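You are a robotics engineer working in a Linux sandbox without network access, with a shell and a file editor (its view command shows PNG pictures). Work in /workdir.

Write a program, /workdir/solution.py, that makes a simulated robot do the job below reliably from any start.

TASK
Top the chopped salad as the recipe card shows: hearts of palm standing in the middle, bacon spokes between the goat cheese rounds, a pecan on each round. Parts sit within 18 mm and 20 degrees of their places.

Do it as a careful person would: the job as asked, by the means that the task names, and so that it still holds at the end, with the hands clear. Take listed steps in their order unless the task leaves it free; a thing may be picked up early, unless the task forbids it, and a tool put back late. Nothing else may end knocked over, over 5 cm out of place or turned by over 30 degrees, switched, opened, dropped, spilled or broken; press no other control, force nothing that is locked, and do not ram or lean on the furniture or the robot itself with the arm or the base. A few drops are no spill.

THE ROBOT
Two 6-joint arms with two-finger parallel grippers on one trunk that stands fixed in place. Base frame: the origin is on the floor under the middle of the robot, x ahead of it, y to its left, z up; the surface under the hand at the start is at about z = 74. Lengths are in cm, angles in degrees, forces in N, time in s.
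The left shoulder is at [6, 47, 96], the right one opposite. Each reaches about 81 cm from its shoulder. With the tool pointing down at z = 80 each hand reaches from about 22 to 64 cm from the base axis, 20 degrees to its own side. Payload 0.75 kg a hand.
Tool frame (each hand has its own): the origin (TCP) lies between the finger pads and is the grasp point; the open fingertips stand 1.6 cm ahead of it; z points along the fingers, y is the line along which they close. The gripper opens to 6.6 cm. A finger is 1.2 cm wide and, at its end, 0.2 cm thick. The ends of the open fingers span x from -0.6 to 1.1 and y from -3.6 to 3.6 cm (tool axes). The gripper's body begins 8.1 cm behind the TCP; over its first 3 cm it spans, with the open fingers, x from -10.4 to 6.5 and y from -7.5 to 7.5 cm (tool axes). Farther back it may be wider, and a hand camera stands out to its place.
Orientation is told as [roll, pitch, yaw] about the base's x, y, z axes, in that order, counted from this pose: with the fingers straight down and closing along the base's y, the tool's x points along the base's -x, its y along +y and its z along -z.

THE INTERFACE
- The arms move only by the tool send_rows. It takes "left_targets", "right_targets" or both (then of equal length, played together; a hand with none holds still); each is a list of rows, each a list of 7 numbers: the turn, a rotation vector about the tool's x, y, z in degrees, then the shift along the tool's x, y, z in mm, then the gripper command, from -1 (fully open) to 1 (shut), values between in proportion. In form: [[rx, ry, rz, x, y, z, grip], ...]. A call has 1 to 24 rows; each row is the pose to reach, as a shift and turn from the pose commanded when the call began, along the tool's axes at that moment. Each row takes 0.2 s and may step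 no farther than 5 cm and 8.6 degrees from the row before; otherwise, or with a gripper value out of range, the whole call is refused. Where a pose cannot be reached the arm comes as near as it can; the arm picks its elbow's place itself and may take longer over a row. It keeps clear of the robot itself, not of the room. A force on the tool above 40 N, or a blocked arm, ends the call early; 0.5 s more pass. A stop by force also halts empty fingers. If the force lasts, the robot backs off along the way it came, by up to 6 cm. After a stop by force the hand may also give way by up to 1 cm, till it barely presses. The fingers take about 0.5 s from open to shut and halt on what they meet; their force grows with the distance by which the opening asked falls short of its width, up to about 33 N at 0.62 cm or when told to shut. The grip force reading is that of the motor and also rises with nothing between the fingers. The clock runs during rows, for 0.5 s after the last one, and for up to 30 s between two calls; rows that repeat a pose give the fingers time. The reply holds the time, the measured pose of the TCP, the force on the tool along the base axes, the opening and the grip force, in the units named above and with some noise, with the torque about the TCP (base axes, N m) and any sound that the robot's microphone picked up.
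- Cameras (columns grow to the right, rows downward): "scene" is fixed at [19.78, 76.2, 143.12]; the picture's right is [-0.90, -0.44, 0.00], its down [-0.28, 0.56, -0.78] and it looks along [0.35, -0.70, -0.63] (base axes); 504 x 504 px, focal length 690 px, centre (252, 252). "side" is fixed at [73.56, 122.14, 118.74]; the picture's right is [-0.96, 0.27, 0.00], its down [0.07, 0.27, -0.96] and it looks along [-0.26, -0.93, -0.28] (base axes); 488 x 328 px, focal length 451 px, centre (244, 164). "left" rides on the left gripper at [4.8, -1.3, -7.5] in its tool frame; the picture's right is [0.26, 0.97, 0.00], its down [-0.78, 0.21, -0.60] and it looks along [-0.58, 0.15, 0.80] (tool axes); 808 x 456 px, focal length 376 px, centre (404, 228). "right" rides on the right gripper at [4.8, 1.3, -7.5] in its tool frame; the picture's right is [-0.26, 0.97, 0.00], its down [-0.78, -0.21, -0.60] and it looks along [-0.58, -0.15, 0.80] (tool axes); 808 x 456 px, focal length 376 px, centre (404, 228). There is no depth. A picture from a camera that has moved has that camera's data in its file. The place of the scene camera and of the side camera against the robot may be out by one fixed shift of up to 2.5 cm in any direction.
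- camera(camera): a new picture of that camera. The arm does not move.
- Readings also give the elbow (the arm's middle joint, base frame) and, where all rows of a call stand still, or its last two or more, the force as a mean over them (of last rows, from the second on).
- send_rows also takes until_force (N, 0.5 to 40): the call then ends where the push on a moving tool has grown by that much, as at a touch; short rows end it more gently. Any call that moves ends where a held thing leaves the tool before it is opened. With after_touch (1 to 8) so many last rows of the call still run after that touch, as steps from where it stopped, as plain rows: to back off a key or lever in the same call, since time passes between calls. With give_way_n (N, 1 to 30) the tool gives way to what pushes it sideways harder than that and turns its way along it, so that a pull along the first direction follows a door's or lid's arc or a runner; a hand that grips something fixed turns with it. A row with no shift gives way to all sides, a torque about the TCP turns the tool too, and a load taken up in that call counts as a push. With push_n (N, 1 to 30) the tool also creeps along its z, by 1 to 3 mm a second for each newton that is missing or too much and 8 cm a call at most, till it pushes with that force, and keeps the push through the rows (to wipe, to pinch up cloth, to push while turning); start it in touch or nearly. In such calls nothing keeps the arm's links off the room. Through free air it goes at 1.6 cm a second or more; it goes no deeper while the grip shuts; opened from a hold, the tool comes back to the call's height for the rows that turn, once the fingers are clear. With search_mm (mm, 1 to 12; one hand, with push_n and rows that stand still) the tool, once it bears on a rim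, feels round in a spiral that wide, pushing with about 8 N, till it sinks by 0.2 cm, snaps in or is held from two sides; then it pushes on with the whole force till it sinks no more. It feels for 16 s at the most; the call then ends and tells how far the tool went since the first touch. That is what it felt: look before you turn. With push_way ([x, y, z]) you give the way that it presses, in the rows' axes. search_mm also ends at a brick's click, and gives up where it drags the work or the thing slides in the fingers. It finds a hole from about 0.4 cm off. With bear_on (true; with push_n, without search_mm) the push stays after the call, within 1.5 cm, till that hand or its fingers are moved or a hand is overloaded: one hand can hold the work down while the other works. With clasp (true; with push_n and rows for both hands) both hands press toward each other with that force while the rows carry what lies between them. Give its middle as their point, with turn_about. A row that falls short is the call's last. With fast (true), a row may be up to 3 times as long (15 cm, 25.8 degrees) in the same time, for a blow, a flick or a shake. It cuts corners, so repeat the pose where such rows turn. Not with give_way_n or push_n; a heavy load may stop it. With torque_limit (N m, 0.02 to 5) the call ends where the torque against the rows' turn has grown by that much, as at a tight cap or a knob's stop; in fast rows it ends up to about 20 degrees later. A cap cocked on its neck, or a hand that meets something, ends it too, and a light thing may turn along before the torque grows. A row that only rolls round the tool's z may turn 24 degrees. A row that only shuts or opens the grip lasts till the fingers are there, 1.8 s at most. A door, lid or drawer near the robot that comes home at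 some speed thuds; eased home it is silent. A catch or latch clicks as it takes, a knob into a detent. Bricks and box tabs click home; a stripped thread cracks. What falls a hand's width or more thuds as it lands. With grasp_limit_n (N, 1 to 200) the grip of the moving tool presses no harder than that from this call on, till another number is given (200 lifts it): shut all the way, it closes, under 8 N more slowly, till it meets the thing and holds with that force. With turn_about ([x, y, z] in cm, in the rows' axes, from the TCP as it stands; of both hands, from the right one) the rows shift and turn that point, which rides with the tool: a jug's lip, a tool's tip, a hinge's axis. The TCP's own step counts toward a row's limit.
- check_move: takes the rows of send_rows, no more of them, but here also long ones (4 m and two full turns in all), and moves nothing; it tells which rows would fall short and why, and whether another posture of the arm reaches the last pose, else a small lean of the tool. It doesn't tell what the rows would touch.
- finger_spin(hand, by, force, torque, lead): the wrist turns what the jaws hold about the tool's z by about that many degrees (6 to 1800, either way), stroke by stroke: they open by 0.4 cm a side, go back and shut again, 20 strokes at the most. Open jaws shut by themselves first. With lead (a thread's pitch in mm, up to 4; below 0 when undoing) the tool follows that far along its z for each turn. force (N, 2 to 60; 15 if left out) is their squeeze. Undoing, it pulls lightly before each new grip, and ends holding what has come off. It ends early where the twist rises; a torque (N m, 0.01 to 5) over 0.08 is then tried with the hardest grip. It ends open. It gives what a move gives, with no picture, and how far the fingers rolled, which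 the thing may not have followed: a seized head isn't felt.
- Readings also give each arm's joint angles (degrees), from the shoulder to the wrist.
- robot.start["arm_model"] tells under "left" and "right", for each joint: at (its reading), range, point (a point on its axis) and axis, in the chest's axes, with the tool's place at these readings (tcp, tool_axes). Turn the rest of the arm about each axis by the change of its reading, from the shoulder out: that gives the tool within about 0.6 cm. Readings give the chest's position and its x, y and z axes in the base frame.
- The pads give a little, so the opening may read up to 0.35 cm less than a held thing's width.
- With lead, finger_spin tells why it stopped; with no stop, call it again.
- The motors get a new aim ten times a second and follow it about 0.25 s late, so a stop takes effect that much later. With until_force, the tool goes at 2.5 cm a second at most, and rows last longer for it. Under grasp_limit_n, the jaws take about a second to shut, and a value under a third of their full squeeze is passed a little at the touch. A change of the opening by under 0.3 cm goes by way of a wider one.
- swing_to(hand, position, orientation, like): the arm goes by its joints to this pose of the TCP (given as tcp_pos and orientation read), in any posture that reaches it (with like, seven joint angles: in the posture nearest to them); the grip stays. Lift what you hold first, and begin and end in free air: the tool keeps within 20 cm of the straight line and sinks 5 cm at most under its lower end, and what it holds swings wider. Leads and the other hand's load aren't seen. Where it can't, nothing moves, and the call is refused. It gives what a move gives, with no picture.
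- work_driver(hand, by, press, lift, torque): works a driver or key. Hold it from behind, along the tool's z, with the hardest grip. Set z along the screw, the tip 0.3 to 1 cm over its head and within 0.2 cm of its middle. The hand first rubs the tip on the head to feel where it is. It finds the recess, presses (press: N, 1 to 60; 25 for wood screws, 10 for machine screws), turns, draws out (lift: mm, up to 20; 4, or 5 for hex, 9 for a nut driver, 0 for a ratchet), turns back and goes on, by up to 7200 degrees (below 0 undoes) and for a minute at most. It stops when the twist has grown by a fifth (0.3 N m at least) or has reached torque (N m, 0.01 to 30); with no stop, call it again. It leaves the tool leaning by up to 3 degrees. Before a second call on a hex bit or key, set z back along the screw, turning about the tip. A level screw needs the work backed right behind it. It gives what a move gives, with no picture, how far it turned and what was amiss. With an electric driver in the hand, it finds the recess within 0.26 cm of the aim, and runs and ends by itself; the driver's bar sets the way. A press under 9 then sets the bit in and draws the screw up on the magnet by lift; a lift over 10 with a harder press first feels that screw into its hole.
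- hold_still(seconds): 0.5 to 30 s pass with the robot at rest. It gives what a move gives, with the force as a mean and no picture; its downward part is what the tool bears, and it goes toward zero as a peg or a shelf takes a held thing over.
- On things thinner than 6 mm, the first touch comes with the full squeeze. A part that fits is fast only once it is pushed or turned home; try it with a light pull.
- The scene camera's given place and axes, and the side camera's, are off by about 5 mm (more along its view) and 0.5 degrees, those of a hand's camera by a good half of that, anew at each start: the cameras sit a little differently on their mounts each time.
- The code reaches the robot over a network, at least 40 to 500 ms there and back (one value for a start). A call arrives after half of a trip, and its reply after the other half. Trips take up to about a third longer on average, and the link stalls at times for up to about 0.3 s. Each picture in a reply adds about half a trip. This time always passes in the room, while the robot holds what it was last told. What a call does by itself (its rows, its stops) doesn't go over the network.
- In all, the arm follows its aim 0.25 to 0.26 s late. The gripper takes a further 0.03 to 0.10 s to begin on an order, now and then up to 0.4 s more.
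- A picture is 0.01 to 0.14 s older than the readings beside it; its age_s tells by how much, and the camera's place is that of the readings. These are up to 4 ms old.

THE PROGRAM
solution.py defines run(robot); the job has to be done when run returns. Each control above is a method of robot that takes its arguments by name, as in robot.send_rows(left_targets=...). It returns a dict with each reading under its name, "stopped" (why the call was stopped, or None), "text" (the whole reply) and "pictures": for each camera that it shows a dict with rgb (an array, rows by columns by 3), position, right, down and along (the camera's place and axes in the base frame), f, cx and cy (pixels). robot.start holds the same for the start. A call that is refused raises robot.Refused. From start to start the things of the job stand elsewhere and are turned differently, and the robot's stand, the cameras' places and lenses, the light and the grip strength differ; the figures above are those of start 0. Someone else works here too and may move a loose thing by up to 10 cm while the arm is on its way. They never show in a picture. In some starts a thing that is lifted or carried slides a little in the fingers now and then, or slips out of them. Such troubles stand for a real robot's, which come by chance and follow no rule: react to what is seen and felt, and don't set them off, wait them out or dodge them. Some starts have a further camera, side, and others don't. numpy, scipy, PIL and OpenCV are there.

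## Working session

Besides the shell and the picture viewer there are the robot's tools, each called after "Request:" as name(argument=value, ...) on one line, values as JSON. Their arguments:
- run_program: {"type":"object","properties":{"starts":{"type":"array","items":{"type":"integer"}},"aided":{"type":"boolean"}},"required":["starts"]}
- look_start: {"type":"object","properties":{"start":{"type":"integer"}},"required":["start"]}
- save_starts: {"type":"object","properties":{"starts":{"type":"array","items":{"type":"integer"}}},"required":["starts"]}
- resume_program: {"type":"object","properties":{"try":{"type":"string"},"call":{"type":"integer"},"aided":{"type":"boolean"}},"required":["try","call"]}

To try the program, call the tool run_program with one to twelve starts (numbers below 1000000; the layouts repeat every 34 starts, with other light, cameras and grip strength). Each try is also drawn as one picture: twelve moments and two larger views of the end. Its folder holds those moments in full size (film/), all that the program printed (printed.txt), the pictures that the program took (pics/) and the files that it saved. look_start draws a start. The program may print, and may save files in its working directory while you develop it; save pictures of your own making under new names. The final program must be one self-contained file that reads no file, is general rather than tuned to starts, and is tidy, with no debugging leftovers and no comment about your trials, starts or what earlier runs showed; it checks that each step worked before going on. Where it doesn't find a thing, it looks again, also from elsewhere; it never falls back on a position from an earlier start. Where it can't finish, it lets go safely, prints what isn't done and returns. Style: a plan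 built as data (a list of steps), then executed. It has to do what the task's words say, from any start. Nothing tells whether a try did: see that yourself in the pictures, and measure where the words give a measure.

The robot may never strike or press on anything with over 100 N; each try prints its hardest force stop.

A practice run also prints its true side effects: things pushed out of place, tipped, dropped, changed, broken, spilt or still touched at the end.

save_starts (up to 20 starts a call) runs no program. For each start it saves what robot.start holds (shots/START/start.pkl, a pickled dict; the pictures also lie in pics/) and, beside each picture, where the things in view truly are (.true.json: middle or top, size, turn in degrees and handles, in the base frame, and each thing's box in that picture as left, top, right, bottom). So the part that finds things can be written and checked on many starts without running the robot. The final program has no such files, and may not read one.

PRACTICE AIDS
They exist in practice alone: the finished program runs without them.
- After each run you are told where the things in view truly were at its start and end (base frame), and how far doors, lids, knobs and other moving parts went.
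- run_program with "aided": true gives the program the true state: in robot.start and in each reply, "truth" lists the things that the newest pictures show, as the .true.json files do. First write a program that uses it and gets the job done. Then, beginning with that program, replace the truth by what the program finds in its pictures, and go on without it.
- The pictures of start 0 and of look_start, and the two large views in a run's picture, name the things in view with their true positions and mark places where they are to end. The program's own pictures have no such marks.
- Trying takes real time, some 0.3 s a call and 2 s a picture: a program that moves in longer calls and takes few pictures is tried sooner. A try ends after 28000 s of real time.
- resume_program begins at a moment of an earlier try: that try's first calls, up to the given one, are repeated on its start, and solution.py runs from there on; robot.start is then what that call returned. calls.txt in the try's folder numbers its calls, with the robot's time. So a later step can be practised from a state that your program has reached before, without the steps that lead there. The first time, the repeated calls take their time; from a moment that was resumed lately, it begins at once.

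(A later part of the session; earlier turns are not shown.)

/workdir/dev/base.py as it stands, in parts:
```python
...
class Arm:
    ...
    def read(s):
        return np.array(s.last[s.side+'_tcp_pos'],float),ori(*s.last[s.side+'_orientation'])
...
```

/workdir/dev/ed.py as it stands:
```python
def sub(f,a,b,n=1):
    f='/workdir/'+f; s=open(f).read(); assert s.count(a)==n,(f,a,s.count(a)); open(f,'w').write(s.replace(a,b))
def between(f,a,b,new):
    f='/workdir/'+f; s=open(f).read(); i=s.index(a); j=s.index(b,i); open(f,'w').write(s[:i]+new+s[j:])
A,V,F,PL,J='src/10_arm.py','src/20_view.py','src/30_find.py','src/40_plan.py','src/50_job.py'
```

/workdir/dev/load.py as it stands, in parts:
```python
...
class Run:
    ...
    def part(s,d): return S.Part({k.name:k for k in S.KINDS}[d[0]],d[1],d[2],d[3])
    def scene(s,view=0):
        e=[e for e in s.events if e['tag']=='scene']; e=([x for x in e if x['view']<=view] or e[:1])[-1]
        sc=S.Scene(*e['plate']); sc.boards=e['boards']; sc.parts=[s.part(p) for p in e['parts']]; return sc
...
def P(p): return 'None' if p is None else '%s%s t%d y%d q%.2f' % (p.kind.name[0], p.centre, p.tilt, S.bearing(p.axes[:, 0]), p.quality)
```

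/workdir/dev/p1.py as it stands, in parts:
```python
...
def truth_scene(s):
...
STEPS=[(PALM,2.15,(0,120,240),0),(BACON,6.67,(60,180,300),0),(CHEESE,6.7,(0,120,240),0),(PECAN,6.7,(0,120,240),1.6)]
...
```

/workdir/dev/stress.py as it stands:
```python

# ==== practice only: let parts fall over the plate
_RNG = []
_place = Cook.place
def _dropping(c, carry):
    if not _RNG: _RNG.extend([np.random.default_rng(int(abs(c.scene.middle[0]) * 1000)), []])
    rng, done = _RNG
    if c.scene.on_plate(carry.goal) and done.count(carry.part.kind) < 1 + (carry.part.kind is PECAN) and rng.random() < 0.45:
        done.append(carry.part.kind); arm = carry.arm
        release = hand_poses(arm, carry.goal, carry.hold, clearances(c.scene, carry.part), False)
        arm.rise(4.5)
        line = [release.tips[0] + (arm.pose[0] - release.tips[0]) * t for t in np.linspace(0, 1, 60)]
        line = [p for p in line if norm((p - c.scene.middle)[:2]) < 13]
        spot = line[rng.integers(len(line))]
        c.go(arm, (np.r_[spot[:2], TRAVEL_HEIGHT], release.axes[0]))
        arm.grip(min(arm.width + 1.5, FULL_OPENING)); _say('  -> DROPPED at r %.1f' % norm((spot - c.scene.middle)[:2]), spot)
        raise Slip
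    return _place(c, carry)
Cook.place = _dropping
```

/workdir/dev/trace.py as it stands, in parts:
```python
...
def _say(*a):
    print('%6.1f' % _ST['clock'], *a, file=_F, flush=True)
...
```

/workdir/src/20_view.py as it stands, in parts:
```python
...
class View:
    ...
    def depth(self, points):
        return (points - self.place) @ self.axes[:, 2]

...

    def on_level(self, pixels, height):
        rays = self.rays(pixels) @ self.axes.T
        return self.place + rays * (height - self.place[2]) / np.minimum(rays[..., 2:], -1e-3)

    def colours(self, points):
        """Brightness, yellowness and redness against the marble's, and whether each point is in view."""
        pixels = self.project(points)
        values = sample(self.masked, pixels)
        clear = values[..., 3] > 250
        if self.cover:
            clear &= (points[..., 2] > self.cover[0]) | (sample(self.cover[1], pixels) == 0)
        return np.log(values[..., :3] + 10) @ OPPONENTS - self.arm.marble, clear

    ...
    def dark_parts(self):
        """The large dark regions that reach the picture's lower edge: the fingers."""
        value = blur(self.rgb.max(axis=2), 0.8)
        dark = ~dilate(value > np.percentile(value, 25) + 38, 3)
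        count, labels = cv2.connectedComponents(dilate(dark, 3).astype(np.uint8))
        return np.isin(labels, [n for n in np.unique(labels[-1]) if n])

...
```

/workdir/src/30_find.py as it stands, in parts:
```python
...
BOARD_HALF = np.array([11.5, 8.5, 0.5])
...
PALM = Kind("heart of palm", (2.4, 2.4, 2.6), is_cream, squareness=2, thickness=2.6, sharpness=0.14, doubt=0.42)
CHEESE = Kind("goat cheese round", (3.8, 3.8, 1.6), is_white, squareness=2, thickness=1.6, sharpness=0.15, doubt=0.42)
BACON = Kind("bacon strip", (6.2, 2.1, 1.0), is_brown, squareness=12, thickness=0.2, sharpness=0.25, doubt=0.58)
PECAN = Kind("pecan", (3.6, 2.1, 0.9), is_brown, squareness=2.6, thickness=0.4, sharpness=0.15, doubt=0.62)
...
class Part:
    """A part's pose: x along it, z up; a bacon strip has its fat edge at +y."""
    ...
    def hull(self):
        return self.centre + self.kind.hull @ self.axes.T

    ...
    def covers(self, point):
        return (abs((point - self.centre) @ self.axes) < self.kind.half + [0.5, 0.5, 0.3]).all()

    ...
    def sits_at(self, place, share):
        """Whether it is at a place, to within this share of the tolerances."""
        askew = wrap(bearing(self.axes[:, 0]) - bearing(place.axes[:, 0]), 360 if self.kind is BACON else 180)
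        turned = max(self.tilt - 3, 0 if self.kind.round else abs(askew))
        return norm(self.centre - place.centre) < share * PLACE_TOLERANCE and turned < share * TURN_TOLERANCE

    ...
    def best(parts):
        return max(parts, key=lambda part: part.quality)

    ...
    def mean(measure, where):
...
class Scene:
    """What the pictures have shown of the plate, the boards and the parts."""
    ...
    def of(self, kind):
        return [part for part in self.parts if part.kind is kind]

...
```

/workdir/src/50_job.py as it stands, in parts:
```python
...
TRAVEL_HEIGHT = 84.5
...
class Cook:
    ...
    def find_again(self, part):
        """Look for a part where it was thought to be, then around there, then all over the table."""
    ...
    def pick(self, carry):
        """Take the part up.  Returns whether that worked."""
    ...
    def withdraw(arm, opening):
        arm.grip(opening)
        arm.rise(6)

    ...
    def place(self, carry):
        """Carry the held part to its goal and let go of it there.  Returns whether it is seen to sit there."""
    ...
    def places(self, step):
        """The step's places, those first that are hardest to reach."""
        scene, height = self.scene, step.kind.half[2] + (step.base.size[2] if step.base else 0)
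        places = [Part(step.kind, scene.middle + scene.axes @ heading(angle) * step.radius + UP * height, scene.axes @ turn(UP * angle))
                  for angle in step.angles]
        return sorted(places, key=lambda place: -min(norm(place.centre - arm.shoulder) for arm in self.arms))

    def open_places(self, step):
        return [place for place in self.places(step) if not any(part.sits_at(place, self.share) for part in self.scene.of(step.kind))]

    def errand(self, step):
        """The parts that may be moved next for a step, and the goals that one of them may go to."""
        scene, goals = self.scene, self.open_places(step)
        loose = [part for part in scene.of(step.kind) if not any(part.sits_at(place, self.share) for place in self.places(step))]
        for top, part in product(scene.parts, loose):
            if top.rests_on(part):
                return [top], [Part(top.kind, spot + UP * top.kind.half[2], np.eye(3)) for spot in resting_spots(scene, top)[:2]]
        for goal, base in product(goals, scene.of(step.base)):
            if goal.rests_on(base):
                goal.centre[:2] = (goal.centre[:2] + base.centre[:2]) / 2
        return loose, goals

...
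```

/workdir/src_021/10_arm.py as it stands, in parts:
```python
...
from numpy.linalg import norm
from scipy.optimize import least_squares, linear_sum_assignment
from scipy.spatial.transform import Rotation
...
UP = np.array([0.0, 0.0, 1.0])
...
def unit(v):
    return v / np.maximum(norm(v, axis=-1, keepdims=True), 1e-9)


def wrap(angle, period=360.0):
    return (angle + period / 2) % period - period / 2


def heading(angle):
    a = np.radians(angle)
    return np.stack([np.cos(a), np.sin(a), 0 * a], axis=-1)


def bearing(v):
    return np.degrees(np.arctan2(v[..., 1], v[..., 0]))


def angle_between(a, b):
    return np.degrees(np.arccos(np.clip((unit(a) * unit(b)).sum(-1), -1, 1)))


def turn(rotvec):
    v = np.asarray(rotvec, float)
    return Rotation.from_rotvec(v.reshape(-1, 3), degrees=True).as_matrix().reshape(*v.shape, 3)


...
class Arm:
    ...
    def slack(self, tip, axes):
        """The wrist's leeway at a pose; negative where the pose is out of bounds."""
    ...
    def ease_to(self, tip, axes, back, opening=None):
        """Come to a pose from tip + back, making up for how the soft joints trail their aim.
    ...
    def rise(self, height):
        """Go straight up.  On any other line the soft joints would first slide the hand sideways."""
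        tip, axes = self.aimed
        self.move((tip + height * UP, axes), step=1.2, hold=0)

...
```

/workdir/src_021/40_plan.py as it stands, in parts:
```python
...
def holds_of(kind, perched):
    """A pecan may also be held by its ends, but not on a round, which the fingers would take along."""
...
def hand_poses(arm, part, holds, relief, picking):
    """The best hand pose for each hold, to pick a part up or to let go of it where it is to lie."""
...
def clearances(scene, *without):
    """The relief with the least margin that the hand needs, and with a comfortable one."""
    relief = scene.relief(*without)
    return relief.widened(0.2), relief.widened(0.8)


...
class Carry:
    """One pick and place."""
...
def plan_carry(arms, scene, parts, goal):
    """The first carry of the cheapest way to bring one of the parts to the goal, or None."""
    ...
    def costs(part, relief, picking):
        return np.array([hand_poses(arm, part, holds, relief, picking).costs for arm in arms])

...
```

View /workdir/runs/023_start74/film.png

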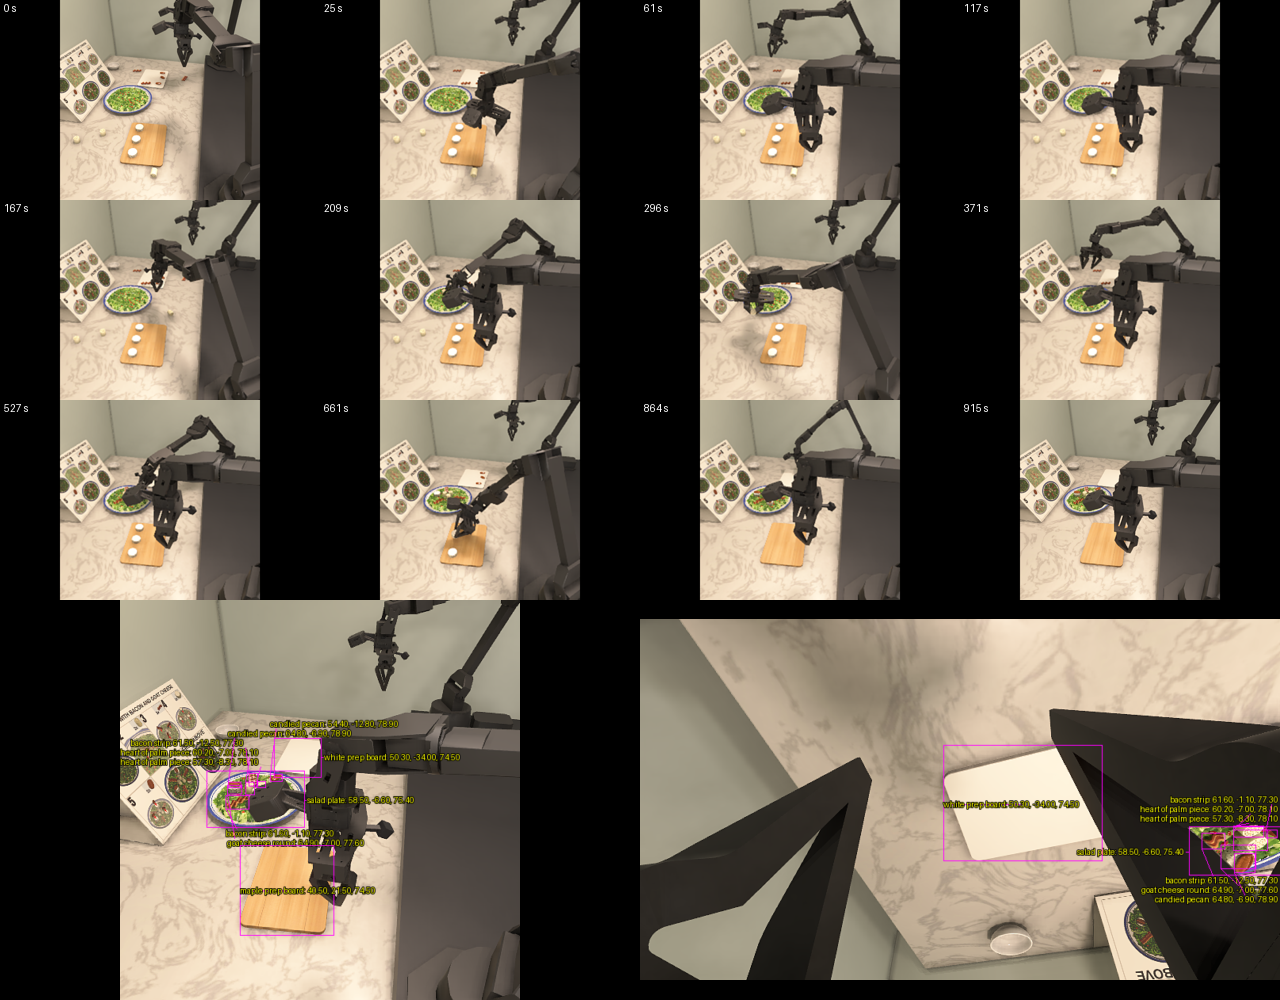

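```bash
cd /workdir && for r in 023_start80 023_start82; do echo == $r; grep -B6 -A4 -E "held thing" runs/$r/trace.txt | cut -c1-200;  echo ..; grep -B3 -A3 -E "picked False" runs/$r/trace.txt | cut -c1-180; done
```

```text
== 023_start80
 888.9   ease [32.89 -0.09 74.55] lean0 slack 5.3 short [ 0.05 -0.01  0.06] calls 5 aim-pose [0.25 0.37 0.37] sup -2.1
 894.8   confirm p[33.1  -0.03 74.45] t0 y0 q1.00  TRUE[32.3 -0.1 74.5] t0 y0
 894.8   placed True p[33.1  -0.03 74.45] t0 y0 q1.00 err [ 0.1  -0.03 -0.  ]  TRUE[32.3 -0.1 74.5] t0 y0
 894.8 PICK call 416 left cost 0.4 p[33.1  -0.03 74.45] t0 y0 q1.00 => p[53.83 10.5  78.85] t0 y119 q0.00
 906.5   confirm p[32.89 -0.16 74.44] t0 y1 q0.99  TRUE[32.3 -0.1 74.5] t0 y0
 912.3   ease [32.81 -0.16 73.9 ] lean7 slack 3.2 short [-0.11 -0.07  0.13] calls 4 aim-pose [ 0.24 -0.33  0.05] sup 7.2
 916.2    !call 427 stopped in row 1 (left hand): the held thing left the tool; the commanded pose is now the measured one [2.1, -5.9, 4.1] w 0.01 ['stopped in row 1 (left hand): the held thing left t
 919.8   grip calls 6 slid [-0.06  0.06  1.02] sup -3.0 g 17.3
 923.1   picked False w 3.86
 923.1 AGAIN call 432 p[32.89 -0.16 74.44] t0 y1 q0.99
 936.3   study p[32.89 -0.16 74.44] t0 y1 q0.99 -> p[32.97  0.08 74.1 ] t0 y2 q0.97  TRUE[32.2  0.2 74.5] t0 y1
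..
 327.0   confirm b[32.14 -9.01 74.66] t0 y-89 q0.74  TRUE[ 30.9 -10.5  74.6] t1 y-92
 333.2   ease [32.14 -9.4  74.37] lean45 slack 7.9 short [ 0.13  0.05 -0.03] calls 4 aim-pose [ 0.3  -0.3  -0.16] sup 0.7
 337.0   grip calls 2 slid [ 0.14 -0.03 -0.05] sup 0.4 g 16.2
 340.3   picked False w 3.89
 340.3 AGAIN call 150 b[32.14 -9.01 74.66] t0 y-89 q0.74
 359.4   study b[32.14 -9.01 74.66] t0 y-89 q0.74 -> b[31.76 -8.55 74.46] t0 y-5 q0.00  TRUE[ 25.7 -16.4  74.5] t0 y-100
 359.4   cands b[ 26.41 -16.3   74.4 ] t0 y-101 q0.93 ; b[31.76 -8.55 74.46] t0 y-5 q0.00
--
 912.3   ease [32.81 -0.16 73.9 ] lean7 slack 3.2 short [-0.11 -0.07  0.13] calls 4 aim-pose [ 0.24 -0.33  0.05] sup 7.2
 916.2    !call 427 stopped in row 1 (left hand): the held thing left the tool; the commanded pose is now the measured one [2.1, -5.9, 4.1] w 0.01 ['stopped in row 1 (left hand): t
 919.8   grip calls 6 slid [-0.06  0.06  1.02] sup -3.0 g 17.3
 923.1   picked False w 3.86
 923.1 AGAIN call 432 p[32.89 -0.16 74.44] t0 y1 q0.99
 936.3   study p[32.89 -0.16 74.44] t0 y1 q0.99 -> p[32.97  0.08 74.1 ] t0 y2 q0.97  TRUE[32.2  0.2 74.5] t0 y1
 936.3   -> p[32.97  0.08 74.1 ] t0 y2 q0.97 TRUE[32.2  0.2 74.5] t0 y1
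== 023_start82
 906.0 AGAIN call 437 p[ 52.53 -14.44  74.97] t51 y17 q1.00
 917.8   study p[ 52.53 -14.44  74.97] t51 y17 q1.00 -> p[ 52.54 -14.43  74.95] t51 y17 q0.87  TRUE[ 52.9 -14.7  75. ] t55 y-163
 917.8   -> p[ 52.54 -14.43  74.95] t51 y17 q0.87 TRUE[ 52.9 -14.7  75. ] t55 y-163
 917.8 PICK call 443 right cost 5.4 p[ 52.54 -14.43  74.95] t51 y17 q0.87 => p[33.    0.   74.45] t0 y29 q0.00
 930.6   confirm p[ 52.55 -14.51  74.95] t51 y18 q1.00  TRUE[ 52.9 -14.7  75. ] t55 y-163
 939.3   ease [ 52.46 -14.24  74.77] lean6 slack 1.4 short [0.08 0.14 0.21] calls 7 aim-pose [0.27 0.29 0.74] sup -2.4
 942.8    !call 454 stopped in row 1 (right hand): the held thing left the tool; the commanded pose is now the measured one [-0.6, 0.4, 0.8] w 1.7 ['stopped in row 1 (right hand): the held thing left 
 945.1   grip calls 4 slid [0.31 0.23 1.3 ] sup -1.2 g 21.4
 948.5   picked False w 5.35
 948.5 AGAIN call 458 p[ 52.55 -14.51  74.95] t51 y18 q1.00
 961.0   study p[ 52.55 -14.51  74.95] t51 y18 q1.00 -> p[ 52.69 -14.4   74.9 ] t43 y9 q0.98  TRUE[ 53.1 -14.6  75. ] t44 y-170
..
 886.2 PICK call 429 right cost 6.3 p[ 52.53 -14.45  74.97] t51 y17 q0.87 => p[33.    0.   74.45] t0 y0 q0.00
 897.8   confirm p[ 52.53 -14.44  74.97] t51 y17 q1.00  TRUE[ 52.9 -14.7  75. ] t55 y-163
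 902.3   ease [ 52.47 -14.24  74.69] lean13 slack 0.7 short [ 0.13 -0.04  0.46] calls 3 aim-pose [ 0.16 -0.04  0.46] sup 6.8
 906.0   picked False w 5.39
 906.0 AGAIN call 437 p[ 52.53 -14.44  74.97] t51 y17 q1.00
 917.8   study p[ 52.53 -14.44  74.97] t51 y17 q1.00 -> p[ 52.54 -14.43  74.95] t51 y17 q0.87  TRUE[ 52.9 -14.7  75. ] t55 y-163
 917.8   -> p[ 52.54 -14.43  74.95] t51 y17 q0.87 TRUE[ 52.9 -14.7  75. ] t55 y-163
--
 939.3   ease [ 52.46 -14.24  74.77] lean6 slack 1.4 short [0.08 0.14 0.21] calls 7 aim-pose [0.27 0.29 0.74] sup -2.4
 942.8    !call 454 stopped in row 1 (right hand): the held thing left the tool; the commanded pose is now the measured one [-0.6, 0.4, 0.8] w 1.7 ['stopped in row 1 (right hand): 
 945.1   grip calls 4 slid [0.31 0.23 1.3 ] sup -1.2 g 21.4
 948.5   picked False w 5.35
 948.5 AGAIN call 458 p[ 52.55 -14.51  74.95] t51 y18 q1.00
 961.0   study p[ 52.55 -14.51  74.95] t51 y18 q1.00 -> p[ 52.69 -14.4   74.9 ] t43 y9 q0.98  TRUE[ 53.1 -14.6  75. ] t44 y-170
 961.0   -> p[ 52.69 -14.4   74.9 ] t43 y9 q0.98 TRUE[ 53.1 -14.6  75. ] t44 y-170
```

```bash
cd /workdir && python3 - <<'E'
import pickle,numpy as np
d=pickle.load(open('runs/022_start100/log.pkl','rb'))
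for n,c in d['calls']:
    if 262<=n<=268 or 282<=n<=287:
        rows=c['rows']['right_targets']
        print(n,len(rows),np.round(rows[-1],1),c['right_tcp_pos'],c['right_orientation'],'w',c['right_width'],'g',c['right_finger_force'],(c['stopped'] or '')[:20], [k for k in c if 'sound' in k or 'heard' in k])
E
grep -il "thud" runs/022_start100/* 2>/dev/null; grep -E "^ *26[5-8]|^ *28[5-7]" runs/022_start100/calls.txt | cut -c1-250; python3 -m pyflakes --version 2>&1 | head -1
```

```text
262 2 [-0.   0.   0.  -1.4 -2.   0.7 -0.7] [33.46, -0.55, 76.28] [-11.7, 37.8, -105.1] w 5.58 g 0.1  []
263 1 [ 0.   0.   0.   6.2 -0.7 -5.4 -0.7] [33.35, -0.62, 76.24] [-11.2, 37.3, -104.4] w 5.62 g 1.2  []
264 3 [0. 0. 0. 0. 0. 0. 1.] [32.86, -0.41, 76.3] [-12.0, 37.1, -104.9] w 3.77 g 9.7  []
265 3 [0. 0. 0. 0. 0. 0. 1.] [32.86, -0.41, 76.3] [-12.0, 37.1, -104.9] w 3.77 g 10.2  []
266 4 [  0.1  -0.4  -0.   26.5  -7.5 -34.9   1. ] [32.84, -0.53, 79.95] [-12.3, 36.2, -105.0] w 3.77 g 10.1  []
267 20 [  -0.3  -22.2 -119.3   34.8   99.8  -56.9    1. ] [34.59, -0.92, 85.15] [5.8, 35.0, -77.9] w 2.0 g 0.1 stopped in row 7 (ri []
268 3 [0. 0. 0. 0. 0. 0. 1.] [34.56, -0.87, 85.17] [5.5, 35.2, -78.4] w 0.02 g 7.5  []
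282 2 [ 0.  -0.   0.   0.5  2.9  1.6 -0.7] [32.84, 0.19, 76.41] [0.3, -32.3, 148.4] w 5.56 g 0.1  []
283 1 [  0.    0.    0.   -7.4  -2.7 -11.9  -0.7] [32.66, -0.11, 76.48] [1.6, -32.3, 147.8] w 5.64 g 0.1  []
284 3 [0. 0. 0. 0. 0. 0. 1.] [32.48, -0.12, 76.67] [1.8, -32.4, 148.3] w 3.7 g 9.8  []
285 3 [0. 0. 0. 0. 0. 0. 1.] [32.49, -0.1, 76.7] [1.8, -32.4, 148.3] w 3.7 g 10.2  []
286 4 [ -0.1   0.   -0.1 -23.7   0.6 -38.3   1. ] [32.51, -0.1, 80.7] [2.2, -32.3, 147.9] w 1.65 g 0.0 stopped in row 4 (ri []
287 3 [0. 0. 0. 0. 0. 0. 1.] [32.52, -0.11, 80.69] [2.2, -32.2, 147.8] w 0.02 g 12.3  []
265 522.5 s send_rows
266 523.9 s send_rows
267 525.9 s send_rows
268 527.1 s send_rows
285 559.0 s send_rows
286 561.3 s send_rows
287 562.5 s send_rows
python3.13: No module named pyflakes
```

```bash
cd /workdir && ls runs/023_start80 | head -20; cat dev/p1.py; ls shots | wc -l; python3 - <<'E'
import ast,re
src=open('/workdir/solution.py').read().split('# ==== development')[0]
t=ast.parse(src)
names=[n.id for n in ast.walk(t) if isinstance(n,ast.Name) and isinstance(n.ctx,ast.Load)]+[n.attr for n in ast.walk(t) if isinstance(n,ast.Attribute) and isinstance(n.ctx,ast.Load)]
defs=[a.asname or a.name for n in ast.walk(t) if isinstance(n,(ast.Import,ast.ImportFrom)) for a in n.names]+[n.name for n in ast.walk(t) if isinstance(n,(ast.FunctionDef,ast.ClassDef))]+[n.id for n in ast.walk(t) if isinstance(n,ast.Name) and isinstance(n.ctx,ast.Store)]+[n.attr for n in ast.walk(t) if isinstance(n,ast.Attribute) and isinstance(n.ctx,ast.Store)]
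print(sorted({d for d in defs if d not in names and not d.startswith('_')}))
for f in ast.walk(t):
    if isinstance(f,ast.FunctionDef):
        st={n.id for n in ast.walk(f) if isinstance(n,ast.Name) and isinstance(n.ctx,ast.Store)}|{a.arg for a in f.args.args}; ld={n.id for n in ast.walk(f) if isinstance(n,ast.Name) and isinstance(n.ctx,ast.Load)}
        if st-ld-{'_','self'}: print(f.name,st-ld-{'_','self'})
print(max(map(len,src.splitlines())), sum(len(l)>120 for l in src.splitlines()))
E
```

```text
calls.txt
film
film.png
log.pkl
pics
printed.txt
solution.py
trace.txt
from load import *
globals().update({k:v for k,v in S.__dict__.items() if not k.startswith('__')})
import json,glob
np.set_printoptions(precision=1,suppress=True,linewidth=200)
K={'h':PALM,'g':CHEESE,'b':BACON,'c':PECAN}
def truth_scene(s):
    d=pickle.load(open(f'/workdir/shots/{s}/start.pkl','rb')); th={}
    for f in glob.glob(f'/workdir/shots/{s}/pics/*.true.json'):
        for t in json.load(open(f))['things']: th[(t['name'],tuple(t['centre']))]=t
    T=list(th.values()); pl=[t for t in T if t['name']=='salad plate'][0]
    B=[t for t in T if 'board' in t['name']]
    boards=[np.array(t['centre'])+np.array(list(product((-1,1),repeat=3)))*BOARD_HALF@turn(UP*t['yaw']).T for t in B]
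    sc=Scene(np.r_[pl['centre'][:2],SALAD_TOP],turn(UP*(pl['yaw']+90))); sc.boards=boards
    for t in T:
        if t['size'][0]>7: continue
        c=np.array(t['centre']); R=turn(UP*t['yaw'])
        if t['tilt']>80: R=R@turn([0,90,0])
        elif t['tilt']:
            b=min(B,key=lambda b:norm(b['centre']-c)); Rb=turn(UP*b['yaw']); l=(c-b['centre'])@Rb
            i=np.argmax((abs(l)-BOARD_HALF)[:2]); out=Rb[:,i]*np.sign(l[i])
            R=turn(np.cross(UP,out)*t['tilt'])@R
        k=K[t['name'][0]]
        if t['tilt']: c[2]=74+k.depth(R)
        sc.parts.append(Part(k,c,R))
    return [Arm(Fake(d),k) for k in('left','right')],sc
STEPS=[(PALM,2.15,(0,120,240),0),(BACON,6.67,(60,180,300),0),(CHEESE,6.7,(0,120,240),0),(PECAN,6.7,(0,120,240),1.6)]
if __name__=='__main__':
  for s in eval(sys.argv[1]):
    arms,sc=truth_scene(s); out=[]; t0=time.time()
    for kind,r,angs,h in STEPS:
        goals=[Part(kind,sc.middle+sc.axes@heading(a)*r+UP*(h+kind.half[2]),sc.axes@turn(UP*a)) for a in angs]
        goals.sort(key=lambda g:-min(norm(g.centre-a.shoulder) for a in arms))
        loose=sc.of(kind); o=kind.name[0]+':'
        for g in goals:
            if not loose: o+=' ?'; continue
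            for n in range(4):
                c=plan_carry(arms,sc,loose,g)
                if c is None: o+=' FAIL%s'%[tuple(int(z) for z in (*p.centre[:2],p.tilt)) for p in loose]; sc.parts.append(g); break
                o+=' '+c.arm.side[0]+'%.0f'%c.cost+('' if c.goal is g else '>')
                sc.parts.remove(c.part); loose.remove(c.part); sc.parts.append(c.goal)
                if c.goal is g: break
                loose.append(c.goal)
        out.append(o)
    print(s,' | '.join(out),'%.0fs'%(time.time()-t0),flush=True)
40
['linear_sum_assignment', 'on_level', 'run']
dark_parts {'count'}
140 36
```

```bash
cd /workdir && PYTHONPATH=dev python3 - <<'E'
from ed import *
sub(A,'from scipy.optimize import least_squares, linear_sum_assignment','from scipy.optimize import least_squares')
between(V,'    def on_level(self','    def colours(self','')
sub(V,'count, labels = cv2.connectedComponents','_, labels = cv2.connectedComponents')
sub(J,'''        loose = [part for part in scene.of(step.kind) if not any(part.sits_at(place, self.share) for place in self.places(step))]
''','''        seated = [self.occupant(place) for place in self.places(step)]
        loose = [part for part in scene.of(step.kind) if part not in seated]
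''')
sub(J,'''    def open_places(self, step):
        return [place for place in self.places(step) if not any(part.sits_at(place, self.share) for part in self.scene.of(step.kind))]
''','''    def occupant(self, place):
        return next((part for part in self.scene.of(place.kind) if part.sits_at(place, self.share)), None)

    def open_places(self, step):
        return [place for place in self.places(step) if not self.occupant(place)]
''')
E
cat > dev/d1.py <<'E'
from p1 import *
import collections
D=collections.defaultdict(list); PLs=[]
for s in range(34):
    arms,sc=truth_scene(s); PLs.append(np.r_[sc.middle[:2],bearing(sc.axes[:,0])])
    for p in sc.parts: D[p.kind.name].append(np.r_[p.centre,min(norm((p.centre-a.shoulder)[:2]) for a in arms),p.tilt])
for k,v in D.items():
    v=np.array(v); print(k,len(v),'x',v[:,0].min(),v[:,0].max(),'y',v[:,1].min(),v[:,1].max(),'reach',np.sort(v[:,3])[-5:],'tilted',((v[:,4]>5)&(v[:,4]<80)).sum(),(v[:,4]>=80).sum())
P_=np.array(PLs); print(P_.min(0),P_.max(0)); print(P_[np.argsort(-P_[:,0])][:12].T); print([ (round(a.shoulder[0],1),round(a.shoulder[1],1),round(a.shoulder[2],1)) for s in (0,5,9) for a in truth_scene(s)[0]])
E
cd dev && python3 d1.py
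```

```text
heart of palm 102 x 26.2 75.3 y 4.1 50.1 reach [69.  69.5 69.5 71.5 72.5] tilted 0 9
bacon strip 101 x 28.1 74.4 y -53.1 1.2 reach [69.7 69.8 70.2 70.6 70.9] tilted 14 0
goat cheese round 102 x 41.9 69.8 y 11.3 54.2 reach [64.2 64.6 64.7 65.2 67.8] tilted 6 0
pecan 102 x 35.4 57.3 y -50.3 -12.2 reach [53.8 54.9 57.3 58.8 60.4] tilted 5 0
[  41.8   -9.5 -176. ] [ 61.7   6.4 179. ]
[[61.7 58.5 58.5 58.3 57.6 57.5 57.2 57.1 56.5 56.4 56.4 55.9]
 [-9.5  5.3 -6.7 -4.3  4.9  5.9 -4.1  5.1 -1.5 -1.   4.8  1.2]
 [-1.   0.  -1.  -2.   0.   4.   4.  -2.   0.   2.  -1.   3. ]]
[(np.float64(6.0), np.float64(47.0), np.float64(96.0)), (np.float64(6.0), np.float64(-47.0), np.float64(96.0)), (np.float64(6.0), np.float64(47.0), np.float64(96.0)), (np.float64(6.0), np.float64(-47.0), np.float64(96.0)), (np.float64(6.0), np.float64(47.0), np.float64(96.0)), (np.float64(6.0), np.float64(-47.0), np.float64(96.0))]
```

```bash
cd /workdir && cat > dev/d2.py <<'E'
from p1 import *
arms,sc0=truth_scene(0)
def pickable(kind,c,R):
    sc=Scene(np.array([50.,-30*np.sign(c[1]),76.8]),np.eye(3)); p=Part(kind,np.r_[c,74+kind.depth(R)],R); sc.parts=[p]
    a=arms[0 if c[1]>0 else 1]
    return hand_poses(a,p,holds_of(kind,False),clearances(sc,p),True).costs.min()
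xs=[24,28,60,66,70,73,76]; ys=[2,10,18,26,34,42,50,56]
which=sys.argv[1]
for name,kind,Rs in {'a':[('bacon',BACON,[turn(UP*y) for y in range(0,180,20)]),('palm',PALM,[np.eye(3)])],'b':[('lying',PALM,[turn(UP*y)@turn([90,0,0]) for y in range(0,180,30)]),('cheese',CHEESE,[np.eye(3)]),('pecan',PECAN,[turn(UP*y) for y in range(0,180,30)])]}[which]:
    print(name,'(share of yaws with no pick / worst finite cost); y =',ys)
    for x in xs:
        o=''
        for y in ys:
            if norm([x-6,y-47])>75: o+='     -  '; continue
            c=np.array([pickable(kind,np.array([x,y],float),R) for R in Rs]); o+=' %3d/%-3s'%(100*np.isinf(c).mean(),'%.0f'%c[np.isfinite(c)].max() if np.isfinite(c).any() else '')
        print(x,o,flush=True)
E
cd dev; export OMP_NUM_THREADS=1; (timeout 550 python3 d2.py a > /tmp/da.txt &  timeout 550 python3 d2.py b > /tmp/db.txt; wait); cat /tmp/da.txt /tmp/db.txt
```

```text
bacon (share of yaws with no pick / worst finite cost); y = [2, 10, 18, 26, 34, 42, 50, 56]
24    0/4     0/3     0/3     0/2     0/2     0/2     0/2     0/2  
28    0/0     0/0     0/0     0/0     0/0     0/0     0/0     0/0  
60    0/11    0/6     0/2     0/0     0/0     0/0     0/0     0/0  
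66  100/     11/10    0/7     0/3     0/2     0/2     0/1     0/2  
70      -   100/      0/17    0/8     0/7     0/5     0/5     0/6  
73      -       -   100/      0/18    0/11    0/8     0/8     0/10 
76      -       -       -   100/     11/12    0/18    0/18   11/11 
palm (share of yaws with no pick / worst finite cost); y = [2, 10, 18, 26, 34, 42, 50, 56]
24    0/0     0/0     0/0     0/0     0/0     0/0     0/0     0/0  
28    0/0     0/0     0/0     0/0     0/0     0/0     0/0     0/0  
60    0/1     0/0     0/0     0/0     0/0     0/0     0/0     0/0  
66  100/      0/1     0/0     0/0     0/0     0/0     0/0     0/0  
70      -   100/      0/1     0/1     0/0     0/0     0/0     0/0  
73      -       -     0/8     0/2     0/1     0/1     0/1     0/1  
76      -       -       -   100/      0/3     0/2     0/2     0/2  
lying (share of yaws with no pick / worst finite cost); y = [2, 10, 18, 26, 34, 42, 50, 56]
24    0/0     0/0     0/0     0/0     0/0     0/0     0/0     0/0  
28    0/0     0/0     0/0     0/0     0/0     0/0     0/0     0/0  
60    0/4     0/2     0/0     0/0     0/0     0/0     0/0     0/0  
66  100/      0/4     0/2     0/1     0/0     0/0     0/0     0/0  
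70      -   100/      0/4     0/2     0/2     0/2     0/2     0/2  
73      -       -   100/      0/5     0/3     0/3     0/3     0/3  
76      -       -       -   100/      0/5     0/5     0/5     0/5  
cheese (share of yaws with no pick / worst finite cost); y = [2, 10, 18, 26, 34, 42, 50, 56]
24    0/0     0/0     0/0     0/0     0/0     0/0     0/0     0/0  
28    0/0     0/0     0/0     0/0     0/0     0/0     0/0     0/0  
60    0/1     0/0     0/0     0/0     0/0     0/0     0/0     0/0  
66  100/      0/1     0/0     0/0     0/0     0/0     0/0     0/0  
70      -   100/      0/1     0/1     0/0     0/0     0/0     0/0  
73      -       -   100/      0/2     0/1     0/1     0/1     0/1  
76      -       -       -   100/      0/3     0/2     0/2     0/2  
pecan (share of yaws with no pick / worst finite cost); y = [2, 10, 18, 26, 34, 42, 50, 56]
24    0/1     0/1     0/1     0/1     0/1     0/1     0/1     0/1  
28    0/0     0/0     0/0     0/0     0/0     0/0     0/0     0/0  
60    0/6     0/1     0/1     0/0     0/0     0/0     0/0     0/0  
66  100/      0/5     0/1     0/1     0/1     0/1     0/1     0/1  
70      -   100/      0/6     0/2     0/2     0/1     0/1     0/1  
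73      -       -   100/      0/6     0/4     0/2     0/2     0/3  
76      -       -       -   100/      0/8     0/7     0/6     0/8  
```

```bash
cd /workdir && cat > dev/syn.py <<'E'
from p1 import *
import copy as _c
L=[truth_scene(s)[1] for s in range(34)]; arms=truth_scene(0)[0]
POOL={k:[p.centre[:2] for sc in L for p in sc.of(k)] for k in (PALM,BACON)}
def frame(b):
    c=b.mean(0); return c,np.array([unit(b[4]-b[0]),unit(b[2]-b[0]),UP]).T
def settle(kind,xy,R,boards):
    pts=np.concatenate([kind.hull*[f,f,1] for f in (1,.8,.6,.4,.2,0)])
    def height(R):
        w=np.r_[xy,0]+pts@R.T; h=np.full(len(w),74.)
        for b in boards:
            c,Rb=frame(b); h[(abs((w-c)@Rb)[:,:2]<BOARD_HALF[:2]).all(1)]=75
        return (h-w[:,2]).max(),h
    z,h=height(R)
    if np.ptp(h)==0: return Part(kind,np.r_[xy,z],R)
    c,Rb=frame(min(boards,key=lambda b:norm(b.mean(0)[:2]-xy))); l=(np.r_[xy,c[2]]-c)@Rb
    i=np.argmax((abs(l)-BOARD_HALF)[:2]); out=Rb[:,i]*np.sign(l[i])
    if (abs(l)-BOARD_HALF)[i]<0: return Part(kind,np.r_[xy,z],R)
    if kind is PALM: return None
    Rs=[turn(np.cross(UP,out)*t)@R for t in range(0,56,3)]; R=min(Rs,key=lambda R:height(R)[0])
    return Part(kind,np.r_[xy,height(R)[0]],R)
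def synth(seed):
    rng=np.random.default_rng(seed); base=L[rng.integers(34)]
    for _ in range(99):
        yaw=bearing(base.axes[:,0])+rng.normal()*3 if rng.random()<.7 else rng.uniform(0,360)
        mid=base.middle+np.r_[rng.normal(size=2)*1.2,0]
        if max(min(norm((mid+heading(yaw+a)*6.7-x.shoulder)[:2]) for x in arms) for a in range(0,360,60))<73.4: break
    sc=Scene(mid,turn(UP*yaw)); sc.boards=base.boards
    for kind in (CHEESE,PECAN,PALM,BACON):
        own=base.of(kind)
        for n in range(3):
            for _ in range(300):
                xy=(POOL[kind][rng.integers(len(POOL[kind]))]+rng.normal(size=2)*2) if kind in POOL else own[n%len(own)].centre[:2]+rng.normal(size=2)*rng.choice([.3,2,4])
                R=turn(UP*rng.uniform(0,360))
                if kind is PALM and rng.random()<.12: R=R@turn([90,0,0])
                p=settle(kind,xy,R,sc.boards)
                if p is None or min(norm(xy-a.shoulder[:2]) for a in arms)>{PALM:72.5}.get(kind,71) or xy[0]<26 or xy[0]>75.5 or abs(xy[1])>55: continue
                if norm((p.hull-mid)[:,:2],axis=1).min()<14.2: continue
                if any(norm(p.hull[:,None,:2]-q.hull[None,:,:2],axis=2).min()<.6 or p.covers(q.centre) or q.covers(p.centre) for q in sc.parts): continue
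                sc.parts.append(p); break
    return sc
def plan(sc,verbose=False):
    bad=[]; worst=0; moves=0
    for kind,r,angs,h in STEPS:
        goals=[Part(kind,sc.middle+sc.axes@heading(a)*r+UP*(h+kind.half[2]),sc.axes@turn(UP*a)) for a in angs]
        goals.sort(key=lambda g:-min(norm(g.centre-a.shoulder) for a in arms)); loose=sc.of(kind)
        for n in range(10):
            if not goals or not loose: break
            g,c=next(((g,c) for g in goals if (c:=plan_carry(arms,sc,loose,g))),(None,None))
            if c is None: break
            worst=max(worst,c.cost); moves+=1
            sc.parts.remove(c.part); loose.remove(c.part); sc.parts.append(c.goal)
            if c.goal is g: goals.remove(g)
            else: loose.append(c.goal)
        if goals and loose:
            hs=holds_of(kind,False); best=lambda p,q,k: min(hand_poses(a,p,hs,clearances(sc,q),k).costs.min() for a in arms)
            bad.append('%s parts %s goals %s'%(kind.name[0],[(P(p),'%.0f'%best(p,p,True)) for p in loose],[(P(g),'%.0f'%best(g,loose[0],False)) for g in goals])); sc.parts+=goals
    return bad,worst,moves
if __name__=='__main__':
    for seed in eval(sys.argv[1]):
        t0=time.time(); bad,worst,moves=plan(synth(seed)); print(seed,'FAIL' if bad else 'ok','%.0f'%worst,moves,'%.0fs'%(time.time()-t0),*bad,flush=True)
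E
cd dev; export OMP_NUM_THREADS=1; (timeout 570 python3 syn.py "range(0,400,2)" > /tmp/sa.txt 2>&1 &  timeout 570 python3 syn.py "range(1,400,2)" > /tmp/sb.txt 2>&1; wait); cat /tmp/sa.txt /tmp/sb.txt | awk '{print $2}' | sort | uniq -c; grep -hv " ok " /tmp/sa.txt /tmp/sb.txt | cut -c1-260; cat /tmp/sa.txt /tmp/sb.txt | awk '{print $3}' | sort -n | uniq -c | tr '\n' ' '
```

```text
     16 ok
      1 2       1 4       5 5       1 6       2 7       2 8       1 9       1 12       1 14       1 15 
```

```bash
cd /workdir && cat /tmp/sa.txt | head -4; cat > dev/syn2.py <<'E'
from syn import *
def quick(sc):
    bad=[]; worst=[0,'']
    for kind,r,angs,h in STEPS:
        hs=holds_of(kind,False)
        def best(p,k):
            rel=clearances(sc,p); A=sorted(arms,key=lambda a:norm(a.shoulder-p.centre))
            c=hand_poses(A[0],p,hs,rel,k).costs.min()
            return c if c<4 else min(c,hand_poses(A[1],p,hs,rel,k).costs.min())
        loose=sc.of(kind)
        while loose:
            cs=[best(p,True) for p in loose]
            go=[i for i,c in enumerate(cs) if c<4] or [int(np.argmin(cs))]
            for i in go:
                if cs[i]>worst[0] and np.isfinite(cs[i]): worst=[cs[i],'pick '+P(loose[i])]
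                if np.isinf(cs[i]): bad.append('pick '+P(loose[i])+' reach %.1f'%min(norm((loose[i].centre-a.shoulder)[:2]) for a in arms))
                sc.parts.remove(loose[i])
            loose=[p for i,p in enumerate(loose) if i not in go]
        goals=[Part(kind,sc.middle+sc.axes@heading(a)*r+UP*(h+kind.half[2]),sc.axes@turn(UP*a)) for a in angs]
        goals.sort(key=lambda g:-min(norm(g.centre-a.shoulder) for a in arms))
        for g in goals:
            c=best(g,False)
            if c>worst[0] and np.isfinite(c): worst=[c,'place '+P(g)]
            if np.isinf(c): bad.append('place '+P(g)+' reach %.1f'%min(norm((g.centre-a.shoulder)[:2]) for a in arms))
            sc.parts.append(g)
    return bad,worst
if __name__=='__main__':
    for seed in eval(sys.argv[1]):
        t0=time.time(); sc=synth(seed); t1=time.time(); bad,worst=quick(sc); print(seed,'FAIL' if bad else 'ok','%.0f'%worst[0],'%.0f+%.0fs'%(t1-t0,time.time()-t1),*(bad or [worst[1]]),flush=True)
E
cd dev; export OMP_NUM_THREADS=1; (timeout 570 python3 syn2.py "range(0,400,2)" > /tmp/sa.txt 2>&1 &  timeout 570 python3 syn2.py "range(1,400,2)" > /tmp/sb.txt 2>&1; wait); cat /tmp/sa.txt /tmp/sb.txt | awk '{print $2}' | sort | uniq -c; grep -hv " ok " /tmp/sa.txt /tmp/sb.txt | cut -c1-200; head -3 /tmp/sa.txt
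```

```text
0 ok 4 15 46s
2 ok 5 16 94s
4 ok 5 14 55s
6 ok 12 15 77s
      3 FAIL
    357 ok
61 FAIL 3 0+3s pick b[ 65.3 -10.3  75. ] t20 y-81 q0.00 reach 69.7
101 FAIL 5 0+3s pick b[ 75.1 -30.6  74.5] t0 y-81 q0.00 reach 71.0
211 FAIL 5 0+4s place b[62.6  1.9 77.3] t0 y54 q0.00 reach 72.4
0 ok 1 0+3s place p[58.2  5.2 78.8] t0 y6 q0.00
2 ok 2 0+3s pick b[ 59.2 -21.   75. ] t11 y-61 q0.00
4 ok 4 0+3s place b[56.4 -3.3 77.3] t0 y-55 q0.00
```

```bash
cd /workdir && cat /tmp/sa.txt /tmp/sb.txt | awk '{print $3}' | sort -n | uniq -c | awk '{printf "%s:%s ",$2,$1}'; echo; cat /tmp/sa.txt /tmp/sb.txt | awk '$3>=11' | cut -c1-80 | sort -k3 -n -r | head -30; echo real; grep -h "PICK" runs/0{19,20,22,23}_*/trace.txt | awk '$7>=8' | cut -c1-150 | sort -k7 -n -r | head -14
```

```text
0:2 1:43 2:82 3:89 4:51 5:35 6:13 7:13 8:9 9:4 10:5 11:8 12:1 13:1 17:2 19:1 24:1 
96 ok 24 0+3s pick b[33.9  3.5 74.5] t0 y-90 q0.00
113 ok 19 0+3s pick b[ 74.6 -31.6  74.5] t0 y-75 q0.00
34 ok 17 0+3s pick b[ 72.2 -25.4  74.5] t0 y111 q0.00
256 ok 17 0+4s pick b[ 67.7 -12.1  74.5] t0 y131 q0.00
86 ok 13 0+3s pick b[ 67.5 -16.5  74.5] t0 y113 q0.00
109 ok 12 0+3s pick b[ 73.1 -26.6  74.5] t0 y-81 q0.00
72 ok 11 0+3s pick b[ 72.6 -34.6  74.5] t0 y97 q0.00
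7 ok 11 0+3s pick b[ 74.7 -33.4  74.5] t0 y86 q0.00
6 ok 11 0+3s pick b[ 70.5 -18.6  74.5] t0 y-80 q0.00
270 ok 11 0+4s pick b[ 72.2 -29.3  74.5] t0 y107 q0.00
214 ok 11 0+4s pick b[ 68.4 -19.4  74.5] t0 y-67 q0.00
194 ok 11 0+3s pick b[ 74.6 -40.9  74.5] t0 y-75 q0.00
170 ok 11 0+4s pick b[ 70.7 -23.2  74.5] t0 y-73 q0.00
120 ok 11 0+3s pick b[ 70.6 -18.1  74.5] t0 y101 q0.00
real
1144.5 PICK call 516 right cost 24.4 p[48.39 -0.46 75.61] t37 y66 q0.75 => p[ 54.71 -10.77  78.85] t0 y-123 q0.00
1067.4 PICK call 480 right cost 23.7 p[48.04 -1.16 75.56] t44 y67 q0.76 => p[ 54.71 -10.77  78.85] t0 y-123 q0.00
1102.1 PICK call 496 right cost 23.6 p[48.06 -1.2  75.56] t44 y66 q0.73 => p[ 54.71 -10.77  78.85] t0 y-123 q0.00
1036.3 PICK call 464 right cost 23.1 p[47.86 -1.29 75.57] t42 y67 q0.77 => p[ 54.71 -10.77  78.85] t0 y-123 q0.00
2065.5 PICK call 918 left cost 17.3 p[47.83 -0.63 76.21] t40 y71 q0.71 => p[41.   26.   75.45] t0 y119 q0.00
1185.3 PICK call 537 left cost 15.1 p[48.63  0.36 75.69] t30 y74 q0.83 => p[33.    0.   74.45] t0 y150 q0.00
2013.5 PICK call 896 left cost 11.6 p[47.91 -0.35 76.11] t33 y69 q0.66 => p[33.    0.   74.45] t0 y89 q0.00
1942.1 PICK call 867 left cost 11.6 p[48.05 -0.2  76.22] t37 y68 q0.71 => p[41.   26.   75.45] t0 y0 q0.00
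 359.0 PICK call 173 right cost 10.8 b[ 67.26 -18.82  74.43] t0 y-54 q0.98 => b[33.   0.  74.5] t0 y0 q0.00
1820.2 PICK call 820 left cost 10.2 p[48.29 -0.16 76.25] t35 y70 q0.71 => p[41.   26.   75.45] t0 y119 q0.00
 779.4 PICK call 355 left cost 9.7 p[49.38 -1.37 79.12] t25 y35 q0.85 => p[28.    3.   74.45] t0 y0 q0.00
1875.6 PICK call 839 left cost 9.5 p[48.2   0.12 76.27] t34 y68 q0.74 => p[33.    0.   74.45] t0 y89 q0.00
 518.9 PICK call 223 right cost 9.2 b[ 68.31 -13.26  74.61] t0 y-91 q0.98 => b[51.8   5.38 77.3 ] t0 y-179 q0.00
 462.0 PICK call 221 right cost 9.1 b[ 68.09 -13.25  74.57] t0 y-91 q0.98 => b[51.5  5.2 77.3] t0 y180 q0.00
```

```bash
cd /workdir && cat > dev/far.py <<'E'


# ==== development harness: lay the bacon far out and across the arm first
PLAN = PLAN[1:2]
_survey0 = Cook.survey
def _far(c):
    _survey0(c)
    if _ST.get('far'): return
    _ST['far'] = True; arm = c.arms[1]
    rng = np.random.default_rng(int(abs(c.scene.middle[0]) * 1000))
    for part, b in zip(sorted(c.scene.of(BACON), key=lambda p: -norm(p.centre - arm.shoulder)), (26.5, 18, 10)):
        reach = rng.uniform(69.3, 71); spot = arm.shoulder * [1, 1, 0] + heading(b) * reach + UP * 74.5
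        holds = holds_of(BACON, False); ok = np.flatnonzero(abs(holds.axes[:, 0, 2]) < 0.01)
        for attempt in range(3):
            costs = hand_poses(arm, part, holds, clearances(c.scene, part), True).costs
            i = np.argmin(costs + 8 * abs(holds.axes[:, 0, 2]))
            k = Carry(0, arm, part, holds[i], part)
            if c.pick(k): break
            c.find_again(part); part = c.scene.parts[-1]
        else: continue
        arm.rise(4.5)
        yaw = b + rng.uniform(-10, 10)
        opts = [turn(heading(yaw + 90) * -lean) @ turn(UP * (yaw + s)) @ holds.axes[i] for s in (90, -90) for lean in (44, 48, 52)]
        tip = spot + UP * 1.3
        axes = max(opts, key=lambda a: min(arm.slack(tip, a), 0.5) - 0.001 * angle_between(a[:, 2], -UP))
        c.go(arm, (np.r_[tip[:2], TRAVEL_HEIGHT], axes)); arm.ease_to(tip, axes, 2.5 * UP); c.withdraw(arm, 3.4)
        part.centre = spot; c.find_again(part); _say('FAR set', round(reach, 1), 'reach now %.1f' % norm((c.scene.parts[-1].centre - arm.shoulder)[:2]), 'off radial %d' % wrap(bearing(c.scene.parts[-1].axes[:, 0]) - b, 180))
    _say('FAR done')
Cook.survey = _far
E
sed -i "s|^if 'stress' in sys.argv.*|for n in sys.argv[1:]:\n    if n!='dev': s+=open('dev/%s.py'%n).read()|" build.sh && cat build.sh && ./build.sh dev far
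```

```text
#!/bin/bash
cd /workdir
python3 - "$@" <<'P'
import glob,sys
s='\n\n'.join(open(f).read().strip('\n')+'\n' for f in sorted(glob.glob('src/*.py')))
if 'dev' in sys.argv: s+=open('dev/trace.py').read()
for n in sys.argv[1:]:
    if n!='dev': s+=open('dev/%s.py'%n).read()
open('solution.py','w').write(s); compile(s,'solution.py','exec'); print(len(s.splitlines()),'lines')
P
1557 lines
```

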